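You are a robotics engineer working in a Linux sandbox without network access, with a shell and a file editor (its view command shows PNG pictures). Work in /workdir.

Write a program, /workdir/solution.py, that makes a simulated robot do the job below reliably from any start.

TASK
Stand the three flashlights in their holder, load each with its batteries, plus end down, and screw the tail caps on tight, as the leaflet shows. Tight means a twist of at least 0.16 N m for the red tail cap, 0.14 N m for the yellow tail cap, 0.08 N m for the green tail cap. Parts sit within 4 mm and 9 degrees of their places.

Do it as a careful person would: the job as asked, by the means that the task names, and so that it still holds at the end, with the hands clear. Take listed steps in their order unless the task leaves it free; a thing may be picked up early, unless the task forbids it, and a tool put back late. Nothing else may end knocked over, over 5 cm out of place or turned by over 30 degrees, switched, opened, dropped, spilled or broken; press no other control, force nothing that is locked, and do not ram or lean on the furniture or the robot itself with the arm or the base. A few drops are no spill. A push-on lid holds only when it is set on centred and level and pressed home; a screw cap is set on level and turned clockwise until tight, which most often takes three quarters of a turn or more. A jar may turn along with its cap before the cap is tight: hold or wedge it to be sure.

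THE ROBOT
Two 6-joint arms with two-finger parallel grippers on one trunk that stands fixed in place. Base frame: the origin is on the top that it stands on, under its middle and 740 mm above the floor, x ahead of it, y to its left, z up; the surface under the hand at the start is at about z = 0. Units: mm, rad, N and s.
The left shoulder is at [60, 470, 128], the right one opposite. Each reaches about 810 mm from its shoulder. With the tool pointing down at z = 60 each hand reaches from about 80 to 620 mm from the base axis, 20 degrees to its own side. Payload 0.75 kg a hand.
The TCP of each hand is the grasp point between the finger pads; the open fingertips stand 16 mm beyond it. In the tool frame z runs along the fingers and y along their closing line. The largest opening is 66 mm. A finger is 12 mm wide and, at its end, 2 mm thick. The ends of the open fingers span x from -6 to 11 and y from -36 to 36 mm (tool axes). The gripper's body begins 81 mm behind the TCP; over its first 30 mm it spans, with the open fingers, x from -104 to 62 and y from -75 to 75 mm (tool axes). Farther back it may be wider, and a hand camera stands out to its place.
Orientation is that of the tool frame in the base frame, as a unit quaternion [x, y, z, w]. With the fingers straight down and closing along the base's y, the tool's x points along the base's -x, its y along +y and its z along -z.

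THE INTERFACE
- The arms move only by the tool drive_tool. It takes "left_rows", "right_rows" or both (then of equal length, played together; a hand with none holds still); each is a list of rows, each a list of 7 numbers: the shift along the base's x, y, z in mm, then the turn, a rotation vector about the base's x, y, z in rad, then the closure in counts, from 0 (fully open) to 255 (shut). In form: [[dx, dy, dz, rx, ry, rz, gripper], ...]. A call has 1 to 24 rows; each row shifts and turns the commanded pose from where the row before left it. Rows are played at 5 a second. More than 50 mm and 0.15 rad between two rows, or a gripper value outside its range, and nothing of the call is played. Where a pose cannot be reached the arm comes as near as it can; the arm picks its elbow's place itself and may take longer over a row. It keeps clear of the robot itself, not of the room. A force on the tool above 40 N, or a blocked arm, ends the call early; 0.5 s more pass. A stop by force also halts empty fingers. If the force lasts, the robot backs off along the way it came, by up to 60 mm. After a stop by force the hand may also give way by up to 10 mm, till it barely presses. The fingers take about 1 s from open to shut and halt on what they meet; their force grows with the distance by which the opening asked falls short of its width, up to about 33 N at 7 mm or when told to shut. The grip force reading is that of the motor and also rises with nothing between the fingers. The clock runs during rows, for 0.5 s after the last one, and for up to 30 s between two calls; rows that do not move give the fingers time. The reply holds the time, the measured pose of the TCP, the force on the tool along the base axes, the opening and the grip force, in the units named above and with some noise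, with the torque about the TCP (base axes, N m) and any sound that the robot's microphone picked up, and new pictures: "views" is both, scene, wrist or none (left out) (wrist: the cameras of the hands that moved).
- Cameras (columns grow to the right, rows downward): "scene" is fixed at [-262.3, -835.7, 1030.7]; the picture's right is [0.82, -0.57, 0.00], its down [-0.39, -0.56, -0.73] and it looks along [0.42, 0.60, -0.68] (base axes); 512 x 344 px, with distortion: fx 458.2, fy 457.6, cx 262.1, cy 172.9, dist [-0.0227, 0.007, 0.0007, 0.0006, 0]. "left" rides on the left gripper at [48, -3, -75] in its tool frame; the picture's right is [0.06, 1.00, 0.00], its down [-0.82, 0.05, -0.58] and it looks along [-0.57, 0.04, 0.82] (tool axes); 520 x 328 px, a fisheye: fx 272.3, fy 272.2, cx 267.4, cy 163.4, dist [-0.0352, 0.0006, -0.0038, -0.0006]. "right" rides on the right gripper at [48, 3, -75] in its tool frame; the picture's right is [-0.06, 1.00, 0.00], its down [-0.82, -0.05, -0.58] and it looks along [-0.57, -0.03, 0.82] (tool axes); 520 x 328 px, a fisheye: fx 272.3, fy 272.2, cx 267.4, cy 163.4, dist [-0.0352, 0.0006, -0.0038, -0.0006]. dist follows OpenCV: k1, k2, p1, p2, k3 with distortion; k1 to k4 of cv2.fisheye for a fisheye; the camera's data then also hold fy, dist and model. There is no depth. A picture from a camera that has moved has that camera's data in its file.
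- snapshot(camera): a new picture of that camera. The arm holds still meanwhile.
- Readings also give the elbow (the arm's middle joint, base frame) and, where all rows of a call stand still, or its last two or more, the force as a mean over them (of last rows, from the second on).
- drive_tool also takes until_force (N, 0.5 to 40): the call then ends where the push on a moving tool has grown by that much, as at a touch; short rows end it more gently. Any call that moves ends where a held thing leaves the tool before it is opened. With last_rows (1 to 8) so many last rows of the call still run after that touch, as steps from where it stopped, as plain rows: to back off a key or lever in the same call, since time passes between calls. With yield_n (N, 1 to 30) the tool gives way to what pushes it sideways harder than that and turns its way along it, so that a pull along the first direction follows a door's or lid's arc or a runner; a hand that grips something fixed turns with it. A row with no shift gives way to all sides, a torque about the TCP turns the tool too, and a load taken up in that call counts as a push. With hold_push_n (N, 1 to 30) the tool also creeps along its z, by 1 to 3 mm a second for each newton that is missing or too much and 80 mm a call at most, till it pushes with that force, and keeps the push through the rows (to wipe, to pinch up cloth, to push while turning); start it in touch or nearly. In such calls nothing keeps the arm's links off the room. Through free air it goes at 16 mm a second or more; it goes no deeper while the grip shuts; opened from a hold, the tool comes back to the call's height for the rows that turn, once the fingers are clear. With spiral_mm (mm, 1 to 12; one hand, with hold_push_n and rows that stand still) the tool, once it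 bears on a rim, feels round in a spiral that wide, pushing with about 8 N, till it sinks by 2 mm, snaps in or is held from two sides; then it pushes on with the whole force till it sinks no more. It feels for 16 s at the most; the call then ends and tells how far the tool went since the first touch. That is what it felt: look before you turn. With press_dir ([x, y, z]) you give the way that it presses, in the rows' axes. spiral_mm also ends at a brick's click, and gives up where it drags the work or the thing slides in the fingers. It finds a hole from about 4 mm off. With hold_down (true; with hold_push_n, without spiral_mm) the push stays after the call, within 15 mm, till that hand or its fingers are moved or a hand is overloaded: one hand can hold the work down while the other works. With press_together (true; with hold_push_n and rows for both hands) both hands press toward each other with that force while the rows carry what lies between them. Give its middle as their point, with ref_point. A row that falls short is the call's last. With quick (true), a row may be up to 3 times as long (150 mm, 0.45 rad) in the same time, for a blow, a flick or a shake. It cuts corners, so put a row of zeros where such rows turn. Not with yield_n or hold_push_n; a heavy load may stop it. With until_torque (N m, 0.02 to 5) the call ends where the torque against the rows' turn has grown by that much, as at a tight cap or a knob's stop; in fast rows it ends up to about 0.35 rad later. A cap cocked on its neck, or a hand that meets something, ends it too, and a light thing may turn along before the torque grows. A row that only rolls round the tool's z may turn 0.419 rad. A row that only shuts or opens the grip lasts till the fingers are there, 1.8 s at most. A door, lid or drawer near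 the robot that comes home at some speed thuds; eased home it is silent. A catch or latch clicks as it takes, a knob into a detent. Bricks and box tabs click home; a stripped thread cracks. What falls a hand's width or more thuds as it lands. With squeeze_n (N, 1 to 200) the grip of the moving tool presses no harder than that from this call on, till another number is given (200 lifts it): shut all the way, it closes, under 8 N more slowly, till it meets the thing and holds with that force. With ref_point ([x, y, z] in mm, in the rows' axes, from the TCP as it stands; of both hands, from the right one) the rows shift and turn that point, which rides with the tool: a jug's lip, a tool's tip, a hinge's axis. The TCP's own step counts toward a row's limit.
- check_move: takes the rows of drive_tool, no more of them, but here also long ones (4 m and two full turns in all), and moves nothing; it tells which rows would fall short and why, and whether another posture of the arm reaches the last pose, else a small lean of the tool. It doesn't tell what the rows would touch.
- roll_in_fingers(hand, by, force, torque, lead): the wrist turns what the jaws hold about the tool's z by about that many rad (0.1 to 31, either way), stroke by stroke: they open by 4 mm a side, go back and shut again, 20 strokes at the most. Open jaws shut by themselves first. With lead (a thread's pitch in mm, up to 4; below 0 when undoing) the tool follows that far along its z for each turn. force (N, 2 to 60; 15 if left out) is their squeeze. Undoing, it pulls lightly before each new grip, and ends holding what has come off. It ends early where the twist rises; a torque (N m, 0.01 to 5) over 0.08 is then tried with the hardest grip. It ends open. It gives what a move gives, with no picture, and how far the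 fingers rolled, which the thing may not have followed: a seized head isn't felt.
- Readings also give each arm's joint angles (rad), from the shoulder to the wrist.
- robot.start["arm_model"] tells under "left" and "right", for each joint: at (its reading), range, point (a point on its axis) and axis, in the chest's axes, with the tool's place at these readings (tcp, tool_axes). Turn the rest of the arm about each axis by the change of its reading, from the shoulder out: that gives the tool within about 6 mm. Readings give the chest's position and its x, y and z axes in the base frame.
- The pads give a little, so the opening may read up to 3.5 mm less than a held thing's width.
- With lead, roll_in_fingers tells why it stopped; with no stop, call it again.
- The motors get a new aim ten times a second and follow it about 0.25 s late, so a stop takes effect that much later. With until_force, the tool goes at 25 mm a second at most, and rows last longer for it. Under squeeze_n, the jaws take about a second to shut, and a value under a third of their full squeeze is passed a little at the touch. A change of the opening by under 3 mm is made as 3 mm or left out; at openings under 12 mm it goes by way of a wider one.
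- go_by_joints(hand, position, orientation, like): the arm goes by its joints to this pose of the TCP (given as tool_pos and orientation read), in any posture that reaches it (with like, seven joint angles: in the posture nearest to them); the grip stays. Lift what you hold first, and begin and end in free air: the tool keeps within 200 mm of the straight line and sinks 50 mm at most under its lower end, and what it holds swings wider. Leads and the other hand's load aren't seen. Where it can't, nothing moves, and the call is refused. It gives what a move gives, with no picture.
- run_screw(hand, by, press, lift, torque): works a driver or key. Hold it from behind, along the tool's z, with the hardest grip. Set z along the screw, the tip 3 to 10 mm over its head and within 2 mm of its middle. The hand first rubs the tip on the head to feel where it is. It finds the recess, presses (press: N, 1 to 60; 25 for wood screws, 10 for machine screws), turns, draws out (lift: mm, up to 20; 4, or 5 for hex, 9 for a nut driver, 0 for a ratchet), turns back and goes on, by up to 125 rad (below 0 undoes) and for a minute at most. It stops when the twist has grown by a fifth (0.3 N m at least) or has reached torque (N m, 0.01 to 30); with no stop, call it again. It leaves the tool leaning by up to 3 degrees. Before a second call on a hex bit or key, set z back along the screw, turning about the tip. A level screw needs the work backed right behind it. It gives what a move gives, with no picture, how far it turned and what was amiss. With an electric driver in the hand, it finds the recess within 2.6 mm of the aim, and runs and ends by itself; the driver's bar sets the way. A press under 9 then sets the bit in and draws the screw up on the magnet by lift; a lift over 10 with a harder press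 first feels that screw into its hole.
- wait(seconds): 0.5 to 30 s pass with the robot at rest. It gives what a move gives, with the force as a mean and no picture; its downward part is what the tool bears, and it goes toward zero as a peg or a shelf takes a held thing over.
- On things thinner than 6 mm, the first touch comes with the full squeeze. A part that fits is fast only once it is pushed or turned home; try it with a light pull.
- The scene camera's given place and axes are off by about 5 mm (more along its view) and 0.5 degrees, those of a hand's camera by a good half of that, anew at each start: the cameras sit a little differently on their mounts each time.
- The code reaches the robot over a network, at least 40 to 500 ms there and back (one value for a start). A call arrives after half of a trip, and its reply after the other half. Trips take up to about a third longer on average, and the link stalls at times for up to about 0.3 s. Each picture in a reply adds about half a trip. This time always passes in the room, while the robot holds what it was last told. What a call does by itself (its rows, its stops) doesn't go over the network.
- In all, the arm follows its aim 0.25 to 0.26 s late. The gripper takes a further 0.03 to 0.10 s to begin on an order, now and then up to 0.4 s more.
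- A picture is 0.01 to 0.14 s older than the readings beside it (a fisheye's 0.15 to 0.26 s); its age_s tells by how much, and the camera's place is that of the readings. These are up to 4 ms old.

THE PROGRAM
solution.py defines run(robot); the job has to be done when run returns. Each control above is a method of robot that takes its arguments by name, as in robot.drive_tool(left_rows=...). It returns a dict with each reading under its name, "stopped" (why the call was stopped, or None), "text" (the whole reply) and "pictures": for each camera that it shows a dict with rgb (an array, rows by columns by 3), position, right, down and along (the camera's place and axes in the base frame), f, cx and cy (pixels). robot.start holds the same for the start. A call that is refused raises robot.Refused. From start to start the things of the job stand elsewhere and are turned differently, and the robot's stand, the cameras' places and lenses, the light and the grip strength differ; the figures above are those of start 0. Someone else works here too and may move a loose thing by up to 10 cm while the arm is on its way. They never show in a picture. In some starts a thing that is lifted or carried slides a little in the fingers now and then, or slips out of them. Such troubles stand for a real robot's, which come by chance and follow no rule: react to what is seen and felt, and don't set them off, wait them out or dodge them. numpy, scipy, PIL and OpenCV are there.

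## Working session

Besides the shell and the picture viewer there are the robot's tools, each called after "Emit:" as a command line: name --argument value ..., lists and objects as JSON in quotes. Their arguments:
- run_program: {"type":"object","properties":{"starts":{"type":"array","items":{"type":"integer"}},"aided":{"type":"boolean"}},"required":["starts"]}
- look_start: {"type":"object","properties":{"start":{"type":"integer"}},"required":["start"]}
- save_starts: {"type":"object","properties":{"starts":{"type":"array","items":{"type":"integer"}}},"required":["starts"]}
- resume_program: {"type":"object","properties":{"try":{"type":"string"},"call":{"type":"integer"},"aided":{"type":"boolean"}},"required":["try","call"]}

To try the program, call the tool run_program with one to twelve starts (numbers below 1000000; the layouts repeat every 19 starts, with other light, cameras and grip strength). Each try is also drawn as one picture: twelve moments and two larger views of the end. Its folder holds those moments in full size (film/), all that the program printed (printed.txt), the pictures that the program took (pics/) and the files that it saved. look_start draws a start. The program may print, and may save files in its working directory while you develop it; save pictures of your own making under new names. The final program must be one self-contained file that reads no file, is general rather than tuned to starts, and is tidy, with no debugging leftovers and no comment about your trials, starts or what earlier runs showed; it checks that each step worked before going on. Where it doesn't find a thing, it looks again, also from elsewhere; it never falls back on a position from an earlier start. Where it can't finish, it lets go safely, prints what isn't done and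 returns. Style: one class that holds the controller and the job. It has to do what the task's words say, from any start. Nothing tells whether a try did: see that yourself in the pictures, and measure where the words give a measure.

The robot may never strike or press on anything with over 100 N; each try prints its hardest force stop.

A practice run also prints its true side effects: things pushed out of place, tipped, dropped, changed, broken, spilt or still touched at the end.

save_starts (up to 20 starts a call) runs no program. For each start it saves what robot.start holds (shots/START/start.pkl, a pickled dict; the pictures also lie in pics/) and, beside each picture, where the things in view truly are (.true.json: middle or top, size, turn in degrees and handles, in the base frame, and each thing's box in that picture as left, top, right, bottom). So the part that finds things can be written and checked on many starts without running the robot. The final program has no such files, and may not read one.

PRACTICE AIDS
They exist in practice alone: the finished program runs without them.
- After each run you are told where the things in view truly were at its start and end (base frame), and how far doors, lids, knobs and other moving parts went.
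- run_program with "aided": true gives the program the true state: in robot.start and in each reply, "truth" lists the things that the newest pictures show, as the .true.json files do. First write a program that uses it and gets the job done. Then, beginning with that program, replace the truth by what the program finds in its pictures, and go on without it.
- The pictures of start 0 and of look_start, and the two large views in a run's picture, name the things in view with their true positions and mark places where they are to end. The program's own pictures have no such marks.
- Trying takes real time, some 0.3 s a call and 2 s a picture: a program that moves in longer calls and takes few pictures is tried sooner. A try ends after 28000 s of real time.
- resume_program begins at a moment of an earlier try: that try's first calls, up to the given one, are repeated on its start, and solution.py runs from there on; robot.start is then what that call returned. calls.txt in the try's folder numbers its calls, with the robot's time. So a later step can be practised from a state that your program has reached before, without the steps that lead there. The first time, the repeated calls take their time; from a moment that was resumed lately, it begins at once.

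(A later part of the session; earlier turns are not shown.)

```bash
cd /workdir && cat src/d_vis.py
```

```text
# ---------------------------------------------------------------- pictures

def project(lens, P):
    """Pixels of points in the frame of a fisheye camera."""
    r, k = np.hypot(P[..., 0], P[..., 1]) + 1e-9, lens.dist
    t = np.minimum(np.arctan2(r, P[..., 2]), 1.4)
    s = t * (1 + t**2 * (k[0] + t**2 * (k[1] + t**2 * (k[2] + t**2 * k[3])))) / r
    return P[..., :2] * s[..., None] * lens.f + lens.c


def unproject(lens, uv):
    """Unit rays of pixels."""
    xy, k = (uv - lens.c) / lens.f, lens.dist
    t = d = np.linalg.norm(xy, axis=-1) + 1e-9
    for _ in range(6):
        t = np.minimum(d / (1 + t**2 * (k[0] + t**2 * (k[1] + t**2 * (k[2] + t**2 * k[3])))), 1.5)
    return np.concatenate([xy * (np.sin(t) / d)[..., None], np.cos(t)[..., None]], -1)


def read_picture(picture):
    """A picture with its lens, its given pose and a likeness map for each material and for the table."""
    rgb = cv2.GaussianBlur(picture["rgb"].astype(np.float32), (0, 0), 0.6)
    r, g, b = np.moveaxis((rgb + 5) / (rgb + 5).sum(2, keepdims=True), 2, 0)
    value, tint = rgb.max(2), np.hypot(r - 0.34, b - 0.325)
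    like = np.stack([
        ramp(g, 0.305, 0.265) * ramp(r, 0.39, 0.46),
        ramp(b, 0.185, 0.135) * ramp(g, 0.27, 0.31) * ramp(r - g, -0.03, 0.02),
        ramp(g - r, 0.0, 0.06) * ramp(g - b, 0.03, 0.08),
        ramp(b - r, 0.06, 0.15) * ramp(b - g, 0.03, 0.08),
        np.maximum(ramp(value, 85, 50) * ramp(tint, 0.16, 0.09), ramp(value, 50, 30)),
        ramp(value, 170, 130) * ramp(tint, 0.085, 0.05),
        ramp(value, 60, 110) * ramp(tint, 0.10, 0.06)], 0).astype(np.float32)
    wood = ramp(r - b, 0.09, 0.13) * ramp(r - g, 0.03, 0.06) * ramp(g, 0.28, 0.30) * ramp(b, 0.13, 0.16)
    lens = Bag(f=np.array([picture["f"], picture["fy"]]), c=np.array([picture["cx"], picture["cy"]]),
               dist=np.array(picture["dist"], float))
    axes = np.column_stack([picture["right"], picture["down"], picture["along"]])
    pose = frame(Rotation.from_matrix(axes).as_matrix(), picture["position"])
    return Bag(picture=picture, rgb=rgb, like=like, wood=wood.astype(np.float32), lens=lens, pose=pose)


def clear_of_fingers(view, mount, opening):
    """The pixels that show the room: 1 there, 0 on the fingers and outside the lens's circle."""
    rows, columns = view.wood.shape
    hidden = np.ones((rows, columns), np.uint8)
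    cv2.circle(hidden, tuple(int(c) for c in view.lens.c), int(0.96 * view.lens.f[0]), 0, -1)
    hidden[[0, -1]] = hidden[:, [0, -1]] = 1
    a, b, c, d = FINGER + [0, opening / 2, 0]
    corners = [a + [0, 90, -40], a + [0, 0, -40], a, b, c, c + 0.8 * (d - c), d + [4, 0, 0], d + [4, 90, 0]]
    line = np.vstack([np.linspace(p, q, 8) for p, q in zip(corners, corners[1:] + corners[:1])])
    for side in (-1, 1):
        cv2.fillPoly(hidden, [project(view.lens, apply(inverse(mount), line * [1, side, 1])).astype(np.int32)], 1)
    return 1 - cv2.dilate(hidden, np.ones((5, 5), np.uint8)).astype(np.float32)


def bare_table(view):
    """The pixels well inside a stretch of smooth wood."""
    grey = np.log(cv2.GaussianBlur(view.rgb.sum(2), (0, 0), 0.8) + 30)
    smooth = np.hypot(*np.gradient(grey)) < 0.06
    return cv2.erode(((view.wood > 0.4) * smooth * view.clear).astype(np.float32), np.ones((9, 9)))


def sample(image, uv):
    flat = uv.reshape(-1, 2).astype(np.float32)
    pad = 256 - len(flat) % 256
    grid = np.concatenate([flat, np.zeros((pad, 2), np.float32)]).reshape(-1, 256, 2)
    out = cv2.remap(image, grid, None, cv2.INTER_LINEAR, borderMode=cv2.BORDER_CONSTANT)
    return out.reshape(-1, *image.shape[2:])[:len(flat)].reshape(uv.shape[:-1] + image.shape[2:])


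# ---------------------------------------------------------------- models of the parts

def walls(low, high):
    """Outward planes (normal, offset) between two rings of corners."""
    n = unit(np.cross(np.roll(low, -1, 0) - low, high - low))
    return np.column_stack([n, (n * low).sum(1)])


def solid(material, sides, z0, z1, size0, size1=None, centre=(0, 0), bore=None, trust=1.0):
    """An upright prism or cone (sides 0: round); a size is the distance from its middle to a side."""
    centre, size1 = np.array(centre, float), size0 if size1 is None else size1

    def ring(size, z):
        count = sides or 40
        a = circle(count) + np.pi / count
        xy = centre + np.array(size) / np.cos(np.pi / count) * np.column_stack([np.cos(a), np.sin(a)])
        return np.column_stack([xy, np.full(count, z)])

    def lines(a, b, count):
        t = (np.arange(count)[:, None, None] + 0.5) / count
        return (a + t * (b - a)).reshape(-1, 3), np.tile(b - a, (count, 1))

    rings = [ring(size0, z0), ring(size1, z1)] + ([ring(bore[0], z0), ring(bore[1], z1)] if bore else [])
    edges = [lines(r, np.roll(r, -1, 0), {0: 1, 4: 20, 6: 7}[sides]) for r in rings]
    if sides == 6:
        edges.append(lines(rings[0], rings[1], 4))
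    return Bag(material=material, sides=sides, z=(z0, z1), size=(size0, size1), centre=centre, trust=trust,
               planes=np.vstack([walls(rings[0], rings[1]), [0, 0, -1, -z0], [0, 0, 1, z1]]),
               bore=walls(rings[2], rings[3]) if bore else None,
               points=np.vstack([e[0] for e in edges]), tangents=np.vstack([e[1] for e in edges]))


def make_things():
    """The holder, and for each kit its flashlight, cells and cap."""
    def thing(name, kind, kit, colour, radius, length, anchor, parts):
        return Bag(name=name, kind=kind, kit=kit, colour=colour, radius=radius, length=length, parts=parts,
                   anchor=np.array(anchor, float), parent=None, pose=None, last_place=None, done=False)

    parts = [solid(SLATE, 4, 2.3, PLATE_TOP, (130, 50))]
    for k in KITS:
        bore, at = k.flat + 0.85, (k.socket, SOCKET_Y)
        parts += [solid(k.colour, 6, PLATE_TOP, SOCKET_TOP - 1.7, bore + 4, centre=at, bore=(bore, bore)),
                  solid(k.colour, 6, SOCKET_TOP - 1.7, SOCKET_TOP, bore + 4, centre=at, bore=(bore, bore + 1.5))]
    things = [thing("holder", "holder", None, YELLOW, 140, SOCKET_TOP, (KITS[1].socket, SOCKET_Y, 22), parts)]
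    for k in KITS:
        neck, lip = k.height - THREAD_LENGTH, k.height - 1.4
        things.append(thing(f"{k.name} flashlight", "light", k, k.colour, k.flat * 1.1, k.height, (0, 0, k.height * 0.55), [
            solid(BLACK, 6, 0, 21.5, k.flat), solid(k.colour, 0, 21.5, 41, k.flat - 0.6, k.tube),
            solid(k.colour, 0, 41, neck, k.tube), solid(PALE, 0, neck, lip, k.thread),
            solid(PALE, 0, lip, k.height, k.thread, k.thread - 0.2, bore=(k.bore, k.bore + 1.3)),
            solid(BLACK, 0, lip - 1, lip + 0.02, k.bore)]))
        things.append(thing(f"{k.name} tail cap", "cap", k, k.colour, k.cap, CAP_HEIGHT, (0, 0, CAP_HEIGHT / 2), [
            solid(k.colour, 0, 0, CAP_HEIGHT - 2, k.cap), solid(k.colour, 0, CAP_HEIGHT - 2, CAP_HEIGHT, k.cap, k.cap - 1.4)]))
        r, end = k.cell_radius, k.cell_length
        for n in range(k.cells):
            things.append(thing(f"{k.cell} cell {n + 1}", "cell", k, BLUE, r, end, (0, 0, (k.band + end) / 2), [
                solid(PALE, 0, 1.6, k.band, r), solid(BLUE, 0, k.band, k.band + 4, r),
                solid(BLUE, 0, k.band + 4, end - 5, r, trust=0.2), solid(BLUE, 0, end - 5, end - 0.1, r),
                solid(PALE, 0, end - 0.1, end, r - 0.8)]))
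    for index, one in enumerate(things):
        one.slot = slice(36 + 6 * index, 42 + 6 * index)
    return things


def middle(thing, pose):
    return apply(pose, UP * thing.length / 2)


def stances(thing, fallen):
    """The poses in which a thing may rest on the table; after a fall there are more of them."""
    if thing.kind == "holder":
        return [spin(a) for a in circle(60)]
    standing = [spin(a) for a in circle(24)[:4 if thing.kind == "light" else 1]]
    height = thing.kit.flat if thing.kind == "light" else thing.radius
    slope = np.arctan((thing.kit.flat - thing.kit.tube) / thing.length) if thing.kind == "light" else 0
    lying = [spin(a) @ frame(turn(1, np.pi / 2 + slope), UP * (height + (0 if fallen else REST_LIFT))) for a in circle(48 if thing.kind == "light" else 24)]
    if not fallen:
        return lying if thing.kind == "cell" else standing
    return standing + lying + [frame(turn(0, np.pi), UP * thing.length)]


# ---------------------------------------------------------------- fitting models to pictures

def span(planes, eye, rays):
    """Where rays from eye enter and leave a convex body."""
    slope = rays @ planes[:, :3].T
    t = (planes[:, 3] - planes[:, :3] @ eye) / np.where(np.abs(slope) < 1e-9, 1e-9, slope)
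    return np.where(slope < 0, t, -1e9).max(1), np.where(slope >= 0, t, 1e9).min(1)


def cast(bodies, rays):
    """Depth, material and body number along camera rays; a body is a thing and its pose in the camera."""
    depth, material, owner = np.full(len(rays), 1e9), np.full(len(rays), OTHER), np.full(len(rays), -1)
    for number, (thing, T) in enumerate(bodies):
        centre = middle(thing, T)
        near = np.flatnonzero(centre @ centre - (rays @ centre)**2 < thing.radius**2 + thing.length**2 / 4 + 60)
        eye, local = inverse(T)[:3, 3], rays[near] @ T[:3, :3]
        for part in thing.parts if len(near) else []:
            enter, leave = span(part.planes, eye, local)
            if part.bore is not None:
                a, b = span(part.bore, eye, local)
                enter = np.where((a <= enter) & (enter < b), b, enter)
            hit = (enter < leave) & (enter > 0) & (enter < depth[near])
            depth[near[hit]], material[near[hit]], owner[near[hit]] = enter[hit], part.material, number
    return depth, material, owner


def edge_points(parts, eye):
    """Points, tangents and trust of all edges of a body, and of its round parts' outlines seen from eye."""
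    edges = [(p.points, p.tangents, np.ones(len(p.points))) for p in parts]
    for p in parts:
        length = p.z[1] - p.z[0]
        if p.sides == 0 and length > 3:
            d, slope = eye[:2] - p.centre, (p.size[1] - p.size[0]) / length
            half = np.arccos(np.clip((p.size[0] + slope * (eye[2] - p.z[0])) / np.hypot(*d), -1, 1))
            count = 4 if length < 9 else 10 if length < 32 else 26
            t = (np.arange(count)[:, None] + 0.5) / count
            for a in np.arctan2(d[1], d[0]) + np.array([half, -half]):
                low, high = (np.array([*(p.centre + s * np.array([np.cos(a), np.sin(a)])), z]) for s, z in zip(p.size, p.z))
                edges.append((low + t * (high - low), np.tile(high - low, (count, 1)), np.full(count, p.trust)))
    return [np.concatenate(column) for column in zip(*edges)]


def image_normals(lens, T, points, tangents):
    uv = project(lens, apply(T, points))
    return uv, unit(project(lens, apply(T, points + 0.01 * tangents)) - uv)[:, ::-1] * [1, -1]


def contour(view, thing, T, others=()):
    """The visible edges of a thing that part two materials, with normals from the inner to the outer."""
    points, tangents, trust = edge_points(thing.parts, inverse(T)[:3, 3])
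    uv, normal = image_normals(view.lens, T, points, tangents)
    inside = sample(view.clear, uv) > 0.99
    points, trust, uv, normal = points[inside], trust[inside], uv[inside], normal[inside]
    far = np.linalg.norm(apply(T, points), axis=1)
    rays = unproject(view.lens, uv + np.array([-2.0, -0.5, 0.5, 2.0])[:, None, None] * normal).reshape(-1, 3)
    depth, material, owner = (a.reshape(4, -1) for a in cast([(thing, T), *others], rays))
    swap = np.where((owner[1] == 0) & (owner[2] == 0), material[1] > material[2], owner[2] == 0)
    inner, outer = np.where(swap, material[2], material[1]), np.where(swap, material[1], material[2])
    good = ((inner != outer) & (material[0] == material[1]) & (material[2] == material[3])
            & (depth[1:3].min(0) > far - 4 - far / 25) & (owner[1:3] == 0).any(0)
            & ((owner[1:3] <= 0) | (depth[1:3] > far - 1)).all(0)
            & ~((np.minimum(inner, outer) == BLACK) & (np.maximum(inner, outer) == SLATE)))
    return Bag(points=points[good], uv=uv[good], normal=np.where(swap[:, None], -normal, normal)[good],
               inner=inner[good], outer=outer[good], trust=trust[good], share=inside.mean())


def likeness(view, materials, uv):
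    """How well the picture at uv (first axis: one row for each material given) shows those materials."""
    out = np.zeros(uv.shape[:-1], np.float32)
    for m in np.unique(materials):
        if m != OTHER:
            out[materials == m] = sample(view.like[m], uv[materials == m])
    return out


def match(view, edge, shifts):
    """How well a contour lies on the picture at each of these shifts, from 0 to 1."""
    some = slice(None, None, max(1, len(edge.uv) // 90))
    uv, n, inner = edge.uv[some, None] + shifts, edge.normal[some, None], edge.inner[some]
    weight = np.where(inner <= BLUE, 1.0, 0.4)
    return weight @ (likeness(view, inner, uv - 2 * n) - likeness(view, inner, uv + 2 * n)) / weight.sum()


def shift_grid(reach):
    axis = np.arange(-(reach // 2), reach // 2 + 1) * 2.0
    return np.stack(np.meshgrid(axis, axis), -1).reshape(-1, 2)


def find_edges(view, edge, reach):
    """For each contour point, the offset along its normal to the edge in the picture, and its quality."""
    s = np.arange(-reach - 3, reach + 3.1, 0.5)
    uv = edge.uv[:, None] + s[:, None] * edge.normal[:, None]
    along = edge.normal[:, None, ::-1] * [1, -1]
    rgb = (sample(view.rgb, uv) + sample(view.rgb, uv + along) + sample(view.rgb, uv - along)) / 3
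    inner, outer = likeness(view, edge.inner, uv), likeness(view, edge.outer, uv)
    mid, clear = np.arange(5, len(s) - 5), sample(view.clear, uv) > 0.99
    fits = inner[:, mid - 4] * (1 - 0.85 * inner[:, mid + 4]) * clear[:, mid - 4] * clear[:, mid + 4]
    fits *= np.where(edge.outer[:, None] == OTHER, 1, 0.4 + 0.6 * outer[:, mid + 4])
    slope = np.zeros(uv.shape[:2])
    slope[:, 1:-1] = np.linalg.norm(rgb[:, 2:] - rgb[:, :-2], axis=2)
    peak = (slope[:, mid] >= slope[:, mid - 1]) & (slope[:, mid] > slope[:, mid + 1])
    quality = peak * fits * ramp(slope[:, mid], 2, 14)
    best = np.argmax(quality * (slope[:, mid] + 1e-6)**0.3 * (1 - 0.4 * (s[mid] / (reach + 0.5))**2), 1)
    rows, k = np.arange(len(best)), mid[best]
    a, b, c = slope[rows, k - 1], slope[rows, k], slope[rows, k + 1]
    return s[k] + np.clip(0.25 * (a - c) / np.minimum(a - 2 * b + c, -1e-6), -0.5, 0.5), quality[rows, best]


def pixel_motions(lens, T, points):
    """How the pixels of a body's points move with a small motion of the body: (points, 2, 6)."""
    P = apply(T, points)
    by_shift = np.stack([(project(lens, P + 0.01 * axis) - project(lens, P)) / 0.01 for axis in T[:3, :3].T], -1)
    return np.concatenate([by_shift, np.cross(points[:, None], by_shift)], -1)


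def fit(view, outline, T, spread):
    """Fits a body to a picture, from its expected pose T in the camera and that pose's covariance.

    outline gives the body's contour at a pose. The result holds the small motion to the pose found,
    what the picture alone tells of it (info, pull) and the share of the contour that it bears out.
    """
    edge, d = outline(T), np.zeros(6)
    if len(edge.uv) < 20:
        return None
    J = pixel_motions(view.lens, T, edge.points)
    whole = J.mean(0)
    doubt = whole @ spread @ whole.T + np.eye(2)
    if np.trace(doubt) > 6:
        shifts = shift_grid(min(3.2 * np.sqrt(np.linalg.eigvalsh(doubt)[1]), 50))
        score = match(view, edge, shifts) - 0.015 * ((shifts @ np.linalg.inv(doubt)) * shifts).sum(1)
        d = spread @ whole.T @ np.linalg.solve(doubt, shifts[np.argmax(score)])
    warp = np.sqrt(np.einsum("nij,jk,nik->n", J - whole, spread, J - whole).max())
    prior = np.linalg.inv(spread)
    for reach in (12, 9, 6, 4, 3, 2)[0 if warp > 4 else 2 if warp > 1.5 else 3:]:
        now = T @ nudge(d)
        edge = outline(now)
        if len(edge.uv) < 20:
            return None
        offset, quality = find_edges(view, edge, reach)
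        J = np.einsum("ni,nij->nj", edge.normal, pixel_motions(view.lens, now, edge.points))
        target, left = J @ d + offset, offset
        for scale in reach / np.array([1.5, 2.5, 3, 3, 3]):
            weight = edge.trust * quality * (quality > 0.1) / (1 + (left / scale)**2)**2 * min(1, 50 / len(offset)) / 0.4**2
            info, pull = J.T @ (weight[:, None] * J), J.T @ (weight * target)
            d = np.linalg.solve(info + prior, pull)
            left = target - J @ d
    counts = edge.trust * np.where(edge.inner == PALE, 0.3, 1)
    borne = (quality > 0.15) & (np.abs(left) < 1.0)
    return Bag(motion=d, pose=T @ nudge(d), info=info, pull=pull, edge=edge, borne=borne,
               support=counts @ borne / counts.sum(), count=borne.sum(), surprise=d @ prior @ d)


def finger_contour(view, T):
    """The edges of the fully open fingers, for the tool's pose T in the camera."""
    a, b, c, d = FINGER + [0, FULL_OPENING / 2, 0]
    points, tangents = [], []
    for p, q, t in ((a, b, np.linspace(0.1, 0.97, 24)), (b, c, np.linspace(0.2, 0.8, 8)), (c, d, np.linspace(0.04, 0.7, 16))):
        for side in (-1, 1):
            points.append((p + t[:, None] * (q - p)) * [1, side, 1])
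            tangents.append(np.tile((q - p) * [side, 1, side], (len(t), 1)))
    points = np.vstack(points)
    uv, normal = image_normals(view.lens, T, points, np.vstack(tangents))
    return Bag(points=points, uv=uv, normal=normal, inner=np.full(len(uv), BLACK),
               outer=np.full(len(uv), OTHER), trust=np.ones(len(uv)))


def spread_on_table(thing, pose, place, heading, height=0.4, lean=0.004):
    """The covariance, in its own frame, of the pose of a thing that rests on something level."""
    to_body = adjoint(inverse(pose) @ shift(*middle(thing, pose)[:2], pose[2, 3]))
    return to_body @ np.diag(np.array([place, place, height, lean, lean, heading])**2) @ to_body.T


def picture_doubt(thing, T, point):
    """The covariance of the errors that stay in a fit around this point of a thing, however sharp the picture."""
    ray = point - inverse(T)[:3, 3]
    far, doubt = np.linalg.norm(ray), np.eye(6) * 0.005**2
    doubt[:3, :3] = np.eye(3) * (0.1 + far / 1200)**2 + np.outer(ray, ray) * ((0.15 + far / 1100) / thing.radius)**2
    return adjoint(shift(*point)) @ doubt @ adjoint(shift(*point)).T


def colour_share(view, thing, T, others):
    """The mean likeness of the pixels that a thing's coloured faces should fill, or None if too few show."""
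    uv = project(view.lens, apply(T, np.vstack([p.points for p in thing.parts])))
    low, high = uv.min(0), uv.max(0)
    uv = np.stack(np.meshgrid(*np.linspace(low, high, 26).T), -1).reshape(-1, 2)
    uv = uv[sample(view.clear, uv) > 0.99]
    _, material, owner = cast([(thing, T), *others], unproject(view.lens, uv))
    mine = (owner == 0) & (material <= BLUE)
    return likeness(view, material[mine], uv[mine]).mean() if mine.sum() > 25 else None


def plus_sign(view, cell, T, up):
    """How much whiter a picture is on a cell's plus band than beyond its other end: a log of the ratio."""
    facing = unit((unit(inverse(T)[:3, 3]) + 0.6 * up) * [1, 1, 0]) * cell.radius
    z = np.linspace(2.5, 9, 6)
    uv = project(view.lens, apply(T, facing + UP * np.array([cell.kit.band - z, cell.length + z])[..., None]))
    if sample(view.clear, uv).min() < 0.99:
        return 0.0
    plus, minus = sample(view.rgb, uv).min(-1).mean(1) + 1
    return np.log(plus / minus)


def detect(view, camera, thing, others, fallen):
    """Poses (score, pose in the base frame) where a picture shows such a thing; others are known bodies."""
    mask = (view.like[thing.colour] > 0.5) & (view.clear > 0.99)
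    pixels = np.argwhere(mask)[:, ::-1].astype(float)
    _, material, _ = cast(others, unproject(view.lens, pixels))
    mask[mask] = material != thing.colour
    mask = cv2.morphologyEx(mask.astype(np.uint8), cv2.MORPH_CLOSE, np.ones((3, 3), np.uint8))
    count, labels, stats, centres = cv2.connectedComponentsWithStats(mask)
    found, poses, into = [], stances(thing, fallen), inverse(camera)

    def under(pixel, pose):
        """The pose moved over the table so that the thing's anchor is seen at that pixel."""
        ray, anchor = camera[:3, :3] @ unproject(view.lens, pixel), apply(pose, thing.anchor)
        return shift(*(camera[:3, 3] + ray * (anchor[2] - camera[2, 3]) / min(ray[2], -0.05) - anchor)) @ pose

    def polarity(stance, T):
        lying_cell = thing.kind == "cell" and abs(stance[2, 2]) < 0.5
        return ramp(plus_sign(view, thing, T, stance[2, :3]), -0.1, 0.2) if lying_cell else 1

    for blob in range(1, count):
        anchor = apply(under(centres[blob], poses[0]), thing.anchor)
        scale = view.lens.f[0] / np.linalg.norm(anchor - camera[:3, 3])
        area = 900 if thing.kind == "holder" else 2 * thing.radius * thing.length * (0.5 if thing.kind == "light" else 0.75)
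        if not 0.25 < stats[blob, 4] / (area * scale**2) < 5 or stats[blob, 4] < 25 or scale < 0.38:
            continue
        shifts, tries = shift_grid(min(4 + 0.3 * stats[blob, 2:4].max(), 30)), []
        for pose in poses:
            edge = contour(view, thing, into @ under(centres[blob], pose))
            if len(edge.uv) >= 20:
                score = match(view, edge, shifts)
                pose = under(centres[blob] + shifts[np.argmax(score)], pose)
                tries.append((score.max() * polarity(pose, into @ pose), pose))
        rays = unproject(view.lens, np.argwhere(labels == blob)[:, ::-1].astype(float))
        for score, pose in sorted(tries, key=lambda t: -t[0])[:3]:
            result = score > 0.2 and fit(view, lambda T: contour(view, thing, T, others), into @ pose,
                                         spread_on_table(thing, pose, 2 / scale, 0.15, 3, 0.02))
            if result and result.edge.share > 0.7:
                share = colour_share(view, thing, result.pose, others) or 0
                covered = (cast([(thing, result.pose)], rays)[1] == thing.colour).mean()
                score = result.support * ramp(share, 0.2, 0.7) * ramp(covered, 0.75, 0.96) * polarity(pose, result.pose)
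                if score > 0.35:
                    found.append((score + 0.05 * min(scale, 1), camera @ result.pose))
    return found
```

```bash
cd /workdir && cat src/e_job.py
```

```text
# ---------------------------------------------------------------- controller and job

class FlashlightJob:
    """Controls the two arms and does the job.

    Arms, cameras and things form a tree: each camera and thing has its pose in a parent's frame
    (None is the base), and a slot in the filter's covariance for the error of that pose.
    """

    def __init__(self, robot):
        self.robot, self.reading, self.rng = robot, robot.start, np.random.default_rng(0)
        self.things, self.arms = make_things(), []
        self.holder = self.things[0]
        for n, hand in enumerate(HANDS):
            tool = self.read_tool(hand)
            arm = Bag(kind="arm", hand=hand, q=backward(hand, tool, 0.5), error=np.zeros(12), command=tool, grip=0,
                      bias=np.zeros(6), side=np.zeros(6), band=DEAD_BAND, slot=slice(18 * n, 18 * n + 12))
            arm.mount = inverse(tool) @ read_picture(robot.start["pictures"][hand]).pose
            arm.camera = Bag(kind="camera", parent=arm, pose=arm.mount, slot=slice(18 * n + 12, 18 * n + 18))
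            self.arms.append(arm)
        doubts = [OFFSET_DOUBT, DRIFT_DOUBT, MOUNT_DOUBT] * 2 + [np.zeros(6)] * len(self.things)
        self.cov = np.diag(np.concatenate(doubts)**2)
        self.field = distance_field(np.clip(2.2 * (map_points()[..., 0] - 380), 200, 280))

    # ------------------------------------------------------------ the filter

    def posture(self, arm):
        """The arm's true joint angles, as far as they are known."""
        return arm.q + arm.error[:6] + arm.error[6:]

    def pose(self, node):
        """The pose of a tool, a camera or a thing in the base frame."""
        if node is None:
            return np.eye(4)
        return forward(node.hand, self.posture(node)) if node.kind == "arm" else self.pose(node.parent) @ node.pose

    def motions(self, node):
        """The small motion in the base frame that each of the filter's errors gives a node."""
        H = np.zeros((6, len(self.cov)))
        if node is not None and node.kind == "arm":
            H[:, node.slot] = np.tile(joint_motions(node.hand, self.posture(node)), 2)
        elif node is not None:
            H = self.motions(node.parent)
            H[:, node.slot] = adjoint(self.pose(node))
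        return H

    def relative(self, node, base):
        """A node's pose in the frame of base, and how the filter's errors move it there (own axes)."""
        T = self.pose(node)
        return inverse(self.pose(base)) @ T, adjoint(inverse(T)) @ (self.motions(node) - self.motions(base))

    def correct(self, H, info, pull):
        """The Kalman update for a measured small motion, given in information form."""
        gain = self.cov @ H.T @ np.linalg.inv(np.eye(6) + info @ H @ self.cov @ H.T)
        change, cov = gain @ pull, self.cov - gain @ info @ H @ self.cov
        self.cov = (cov + cov.T) / 2
        for arm in self.arms:
            arm.error += change[arm.slot]
        for node in [arm.camera for arm in self.arms] + self.known():
            node.pose = node.pose @ nudge(change[node.slot])

    def constrain(self, thing, base, pose, spread):
        """Tells the filter that a thing has this pose in the frame of base, with this covariance."""
        T, H = self.relative(thing, base)
        step, info = inverse(T) @ pose, np.linalg.inv(spread)
        self.correct(H, info, info @ np.concatenate([step[:3, 3], rotation_vector(step[:3, :3])]))

    def attach(self, thing, parent):
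        """From now on a thing moves with this parent."""
        pose, H = self.relative(thing, parent)
        A = np.eye(len(self.cov))
        A[thing.slot] = H
        thing.parent, thing.pose, self.cov = parent, pose, A @ self.cov @ A.T

    def assume(self, thing, parent, pose, spread):
        """Forgets what was known of a thing's pose and sets a new one."""
        self.cov[thing.slot], self.cov[:, thing.slot] = 0, 0
        thing.parent, thing.pose, self.cov[thing.slot, thing.slot] = parent, pose, spread

    def set_joints(self, arm, q):
        """Takes new joint readings; the part of the arm's error that depends on its posture fades."""
        keep = np.exp(-np.linalg.norm((q - arm.q) * Q_WEIGHT) / DRIFT_WAY)
        drift = slice(arm.slot.start + 6, arm.slot.stop)
        arm.q, arm.error[6:] = q, keep * arm.error[6:]
        self.cov[drift] *= keep
        self.cov[:, drift] *= keep
        self.cov[drift, drift] += np.diag(DRIFT_DOUBT**2 * (1 - keep**2))

    def known(self):
        return [t for t in self.things if self.is_known(t)]

    def is_known(self, node):
        return node is None or node.kind == "arm" or node.pose is not None and self.is_known(node.parent)

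    def other(self, arm):
        return self.arms[arm is self.arms[0]]

    def load(self, arm):
        """The thing in an arm's fingers, or None."""
        return next((t for t in self.things if t.parent is arm), None)

    # ------------------------------------------------------------ moving

    def read_tool(self, hand):
        return frame(Rotation.from_quat(self.reading[f"{hand}_orientation"]).as_matrix(), self.reading[f"{hand}_tool_pos"])

    def opening(self, arm):
        return self.reading[f"{arm.hand}_opening"]

    def order(self, control, **arguments):
        """Calls one of the robot's controls and takes in its readings."""
        self.reading = getattr(self.robot, control)(**arguments)
        for arm in self.arms:
            q = backward(arm.hand, self.read_tool(arm.hand), 0.5)
            self.set_joints(arm, arm.q if q is None else q)
        return self.reading

    def resync(self, arm):
        """After a stop or a call that steers by itself, commands go on from where the tool is."""
        arm.command, arm.bias, arm.side = self.read_tool(arm.hand), np.zeros(6), np.zeros(6)

    def play(self, arm, postures, still=0, learn=False, **options):
        """Drives through true postures; each joint's command leads by its friction's dead band.

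        Returns why the robot stopped early, or None.
        """
        start, side, rows = arm.q, arm.side, []
        last, command = start, backward(arm.hand, arm.command, 0.5)
        for q in np.array(postures).reshape(-1, 6) - (self.posture(arm) - arm.q):
            side, last = np.clip(side + (q - last) / 0.0012, -1, 1), q
            command = q + arm.bias + side * arm.band
            T = forward(arm.hand, command)
            row = np.concatenate([T[:3, 3] - arm.command[:3, 3], rotation_vector(T[:3, :3] @ arm.command[:3, :3].T)])
            parts = 1 + int(max(np.linalg.norm(row[:3]) / 49, np.linalg.norm(row[3:]) / 0.147))
            rows += [[*(row / parts).tolist(), arm.grip]] * parts
            arm.command = T
        rows += [[0, 0, 0, 0, 0, 0, arm.grip]] * still
        for some in np.array_split(np.arange(len(rows)), 1 + (len(rows) - 1) // 24):
            stopped = self.order("drive_tool", **{f"{arm.hand}_rows": [rows[i] for i in some]}, **options)["stopped"]
            if stopped:
                self.resync(arm)
                return stopped
        if command is not None:
            lag, sure = command - arm.q, ((arm.q - start) * side > 0.003) & (np.abs(side) == 1)
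            side = np.where(sure, side, np.clip((lag - arm.bias) / arm.band, -1, 1))
            turned = learn & sure & (side * arm.side < -0.9)
            arm.band = np.clip(arm.band + turned * 0.15 * ((lag - arm.bias) * side - arm.band), 0.001, 0.04)
            arm.side, arm.bias = side, lag - side * arm.band
        return None

    def glide(self, arm, goal, step=6.0, tip=np.zeros(3), **options):
        """Takes the tool to a pose, its point tip on a straight line; returns why it stopped, or None."""
        T = self.pose(arm)
        w = rotation_vector(goal[:3, :3] @ T[:3, :3].T)
        w *= max(0, 1 - 0.006 / (np.linalg.norm(w) + 1e-9))
        a, b = apply(T, tip), apply(goal, tip)
        count, postures = 1 + int(max(np.linalg.norm(b - a) / step, np.linalg.norm(w) / (step * 0.004))), []
        for t in np.arange(1, count + 1) / count:
            R = Rotation.from_rotvec(t * w).as_matrix() @ T[:3, :3]
            postures.append(backward(arm.hand, frame(R, a + t * (b - a) - R @ tip), 0.12))
        if any(q is None for q in postures):
            raise Mishap(f"the {arm.hand} arm can't reach that far")
        return self.play(arm, postures, learn=step < 8 and not options.get("until_force"), **options)

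    def on_tool(self, arm):
        """Balls in the tool frame that cover the hand and what it holds."""
        thing, balls = self.load(arm), hand_balls(self.opening(arm))
        return balls if thing is None else np.vstack([balls, load_balls(thing, thing.pose)])

    def world(self, arm, ignore=(), with_other=True):
        """What an arm has to keep clear of."""
        blocks = [(self.pose(t) @ shift(0, 0, t.length / 2),
                   np.array([130, 50, t.length / 2] if t is self.holder else [t.radius, t.length / 2]))
                  for t in self.known() if t.parent is not arm and not any(t is i for i in ignore)]
        blocks += [(shift(x, y, 0), np.array([112, 25])) for x, y, _ in SHOULDER.values()]
        other = self.other(arm)
        P, radius = arm_balls(other.hand, self.posture(other) if with_other else PARKED * MIRROR[other.hand], self.on_tool(other))
        return Bag(field=self.field, floor=0.0, blocks=blocks, balls=np.vstack([POLE, np.column_stack([P[0], radius + 10])]))

    def travel(self, arm, goal):
        """Takes an arm through free air to a posture; the other arm makes way if it has to."""
        thing = self.load(arm)
        for attempt in range(2):
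            world, on_tool = self.world(arm), self.on_tool(arm)
            alone = clearance(arm.hand, goal, on_tool, self.world(arm, with_other=False))
            if attempt or (clearance(arm.hand, goal, on_tool, world) >= np.minimum(alone, 30) - 1).all():
                path = find_path(arm.hand, self.posture(arm), goal, on_tool, world, self.rng,
                                 thing.pose[:3, 2] if thing and thing.kind == "light" else None)
                if path is not None:
                    stopped = self.play(arm, pace(arm.hand, path, 26 if thing else 38), still=2)
                    if stopped:
                        raise Mishap(f"the {arm.hand} arm was stopped on its way: {stopped}")
                    return
            if attempt == 0 and not np.array_equal(goal, PARKED * MIRROR[arm.hand]):
                self.park(self.other(arm))
        raise Mishap(f"no free way was found for the {arm.hand} arm")

    def park(self, arm):
        if np.abs(self.posture(arm) - PARKED * MIRROR[arm.hand]).max() > 0.1:
            self.travel(arm, PARKED * MIRROR[arm.hand])

    def rise(self, arm, height, step=15.0):
        """Lifts the tool straight up by this much, or as far as the arm reaches."""
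        goals = [shift(0, 0, z) @ self.pose(arm) for z in np.arange(height, 0, -5.0)]
        goal = next((T for T in goals if backward(arm.hand, T) is not None), None)
        return None if goal is None else self.glide(arm, goal, step)

    # ------------------------------------------------------------ seeing

    def snap(self, arm):
        view = read_picture(self.robot.snapshot(camera=arm.hand)["pictures"][arm.hand])
        other = self.other(arm)
        self.set_joints(arm, backward(arm.hand, view.pose @ inverse(arm.mount), 0.5))
        P, radius = arm_balls(other.hand, self.posture(other), self.on_tool(other))
        view.arm, view.q, view.screens = arm, arm.q, np.vstack([POLE, np.column_stack([P[0], radius])])
        view.clear = clear_of_fingers(view, arm.camera.pose, self.opening(arm))
        return view

    def bodies(self, view, skip=None):
        """The known things with their poses in a picture's camera, its arm being where it took it."""
        self.set_joints(view.arm, view.q)
        into = inverse(self.pose(view.arm.camera))
        return [(t, into @ self.pose(t)) for t in self.known() if t is not skip]

    def measure(self, view, thing, extra=0.0):
        """Fits a thing to a picture near its expected pose, with some extra covariance; or None."""
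        others = self.bodies(view, thing)
        T, H = self.relative(thing, view.arm.camera)
        spread = H @ self.cov @ H.T + extra + np.diag([1e-2] * 3 + [1e-6] * 3)
        result = fit(view, lambda pose: contour(view, thing, pose, others), T,
                     1.5 * spread + picture_doubt(thing, T, UP * thing.length / 2))
        if result is None or result.count < 12:
            return result and Bag(support=0.0, surprise=0.0)
        damp = np.linalg.inv(np.eye(6) + result.info @ picture_doubt(thing, T, result.edge.points[result.borne].mean(0)))
        info, pull = damp @ result.info, damp @ result.pull
        push = np.linalg.solve(np.eye(6) + info @ spread, pull)
        return Bag(H=H, info=info, pull=pull, support=result.support, surprise=push @ spread @ push, edge=result.edge)

    def track(self, view, thing):
        """Follows a thing in a picture: True if it is seen, False if it is gone, None if that can't be told."""
        first = self.measure(view, thing)
        if first is None:
            return None
        if first.support < 0.65 or first.surprise > 25:
            extra = self.looseness(thing)
            second = self.measure(view, thing, extra)
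            if second and second.support > max(0.55, first.support + 0.2 * (first.surprise < 25) - 0.05):
                self.cov[thing.slot, thing.slot] += extra
                self.correct(second.H, second.info, second.pull)
                return True
        if first.support > 0.4 and first.surprise < 25:
            self.correct(first.H, first.info, first.pull)
            return True
        eye, goal = self.pose(view.arm.camera)[:3, 3], middle(thing, self.pose(thing))
        ray = np.linspace(eye, goal, 30)[:, None]
        if (np.linalg.norm(ray - view.screens[:, :3], axis=2) < view.screens[:, 3] + 30).any():
            return None
        share = colour_share(view, thing, self.relative(thing, view.arm.camera)[0], self.bodies(view, thing))
        return False if share is not None and share < 0.15 else None

    def looseness(self, thing):
        """The covariance of a small unforeseen move of a thing."""
        if thing.parent is None:
            return spread_on_table(thing, thing.pose, 10, 0.15)
        if thing.parent.kind == "arm":
            about_fingers = adjoint(inverse(thing.pose))
            return about_fingers @ np.diag(np.array([4, 0.5, 4, 0.03, 0.2, 0.1])**2) @ about_fingers.T
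        return np.diag(np.array([1, 1, 3, 0.02, 0.02, 0.05])**2)

    def rest_on_table(self, thing, lift=0.0, doubt=0.4):
        """Tells the filter that a thing stands or lies on the table, in the way that it seems to."""
        pose = self.pose(thing)
        stance = min(stances(thing, True), key=lambda T: abs(T[2, 2] - pose[2, 2]))
        axis, centre = pose[:3, 2], middle(thing, pose)
        wanted = unit(axis * [1, 1, 0]) * np.hypot(*stance[:2, 2]) + UP * stance[2, 2]
        level = frame(Rotation.align_vectors(wanted, axis)[0].as_matrix() @ pose[:3, :3])
        level[:3, 3] = [*centre[:2], middle(thing, stance)[2] + lift] - middle(thing, level)
        self.constrain(thing, None, level, spread_on_table(thing, level, 300, 3, doubt))

    def find(self, thing, views, fallen=False):
        """Looks for a thing in some pictures and, if it is there, begins to track it."""
        found = []
        for view in views:
            others = self.bodies(view)
            found += [Bag(score=score, pose=pose, view=view, at=middle(thing, pose)[:2])
                      for score, pose in detect(view, self.pose(view.arm.camera), thing, others, fallen)]
        for t in self.known():
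            if t.parent is None and t is not self.holder and thing is not self.holder:
                found = [f for f in found if np.linalg.norm(f.at - middle(t, t.pose)[:2]) > t.radius + thing.radius - 4]
        found = [f for f in found if f.at[0] < 620]
        if not found:
            return False
        near = 18 if thing.kind == "cell" else 50
        best = max(found, key=lambda f: 2 * f.score + sum(
            max([g.score - 0.25 for g in found if g.view is view and np.linalg.norm(g.at - f.at) < near] + [0]) for view in views))
        self.set_joints(best.view.arm, best.view.q)
        self.assume(thing, best.view.arm.camera, inverse(self.pose(best.view.arm.camera)) @ best.pose, np.zeros((6, 6)))
        first = self.measure(best.view, thing, np.diag([9.0] * 3 + [1e-3] * 3))
        self.cov[thing.slot, thing.slot] = np.diag([1e3] * 3 + [0.05, 0.05, 0.05 if thing.kind in ("holder", "light") else 1e-4])
        if first is None or first.support < 0.4:
            thing.pose = None
            return False
        self.correct(first.H, first.info, first.pull)
        self.attach(thing, None)
        for _ in range(2):
            self.rest_on_table(thing, *(() if thing.kind != "cell" else (2.5, 3.0) if fallen else (REST_LIFT, 0.6)))
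        for view in views:
            if view is not best.view:
                result = self.measure(view, thing)
                if result and result.support > 0.5 and result.surprise < 25:
                    self.correct(result.H, result.info, result.pull)
        return True

    def calibrate_mount(self, arm, views):
        """Finds how the camera sits on the hand from the open fingers, which all its pictures share."""
        mine = [view for view in views if view.arm is arm]
        view = read_picture(dict(mine[0].picture, rgb=np.percentile([v.rgb for v in mine], 65, axis=0)))
        view.clear = np.pad(np.ones(np.array(view.wood.shape) - 6, np.float32), 3)
        T, H = self.relative(arm, arm.camera)
        result = fit(view, lambda pose: finger_contour(view, pose), T, H @ self.cov @ H.T + np.eye(6) * 1e-8)
        if result and result.support > 0.5:
            damp = np.linalg.inv(np.eye(6) + result.info @ np.diag(np.array([0.3, 0.2, 0.5, 0.006, 0.006, 0.006])**2))
            self.correct(H, damp @ result.info, damp @ result.pull)

    def map_obstacles(self, views):
        """Marks as taken whatever part of the table is neither seen bare nor explained by a known thing."""
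        points, self.bare = map_points(), np.zeros(MAP_SHAPE[:2], bool)
        for view in views:
            self.set_joints(view.arm, view.q)
            P = apply(inverse(self.pose(view.arm.camera)), points)
            self.bare |= (sample(bare_table(view), project(view.lens, P)) > 0.9) & (np.linalg.norm(P, axis=-1) < 720)
        taken = ~self.bare
        for t in self.known():
            d = np.abs(apply(inverse(self.pose(t)), points) - UP * t.length / 2)
            taken &= ((d[..., 0] > 165) | (d[..., 1] > 85) if t is self.holder else np.linalg.norm(d, axis=-1) > 85
                      if t.kind == "cell" else np.hypot(d[..., 0], d[..., 1]) > t.radius + 45)
        labels = ndimage.label(ndimage.binary_closing(ndimage.binary_opening(taken, np.ones((2, 2))), np.ones((5, 5))))[0]
        taken = (labels > 0) & (np.bincount(labels.ravel())[labels] > 14)
        depth = np.cumsum(taken & (points[..., 0] > 400), axis=0) * MAP_STEP
        self.field = distance_field(taken * np.clip(50 + 2.2 * depth, 95, 280))

    def take_survey(self):
        """Pictures of the whole table from high up."""
        views = []
        for arm in self.arms:
            self.park(self.other(arm))
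            for q in SURVEY:
                self.travel(arm, q * MIRROR[arm.hand])
                views.append(self.snap(arm))
        return views

    def survey(self):
        """Finds all things and maps what else stands on the table."""
        for arm in self.arms:
            self.rise(arm, 290 - self.pose(arm)[2, 3])
        self.park(self.arms[0])
        views = self.take_survey()
        now = [arm.q for arm in self.arms]
        for arm in self.arms:
            self.calibrate_mount(arm, views)
        for thing in sorted(self.things, key=lambda t: ("holder", "light", "cap", "cell").index(t.kind)):
            self.find(thing, views)
        self.map_obstacles(views)
        for arm, q in zip(self.arms, now):
            self.set_joints(arm, q)

    def look(self, arm, *wanted):
        """Takes a picture and follows the things in it; the wanted ones have to be among them."""
        view, eye, seen = self.snap(arm), self.pose(arm.camera)[:3, 3], []
        near = [t for t in self.known() if np.linalg.norm(middle(t, self.pose(t)) - eye) < 480
                and not (t.kind == "cell" and t.done)]
        for thing in sorted(near, key=lambda t: any(t is w for w in wanted)):
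            found = self.is_known(thing) and self.track(view, thing)
            if found:
                seen.append(thing)
            elif found is False and self.is_known(thing):
                thing.last_place, thing.parent, thing.pose = middle(thing, self.pose(thing)), None, None
        for thing in wanted:
            if not any(thing is t for t in seen):
                raise Mishap(f"the {thing.name} is not seen where it was expected")
        return view
```

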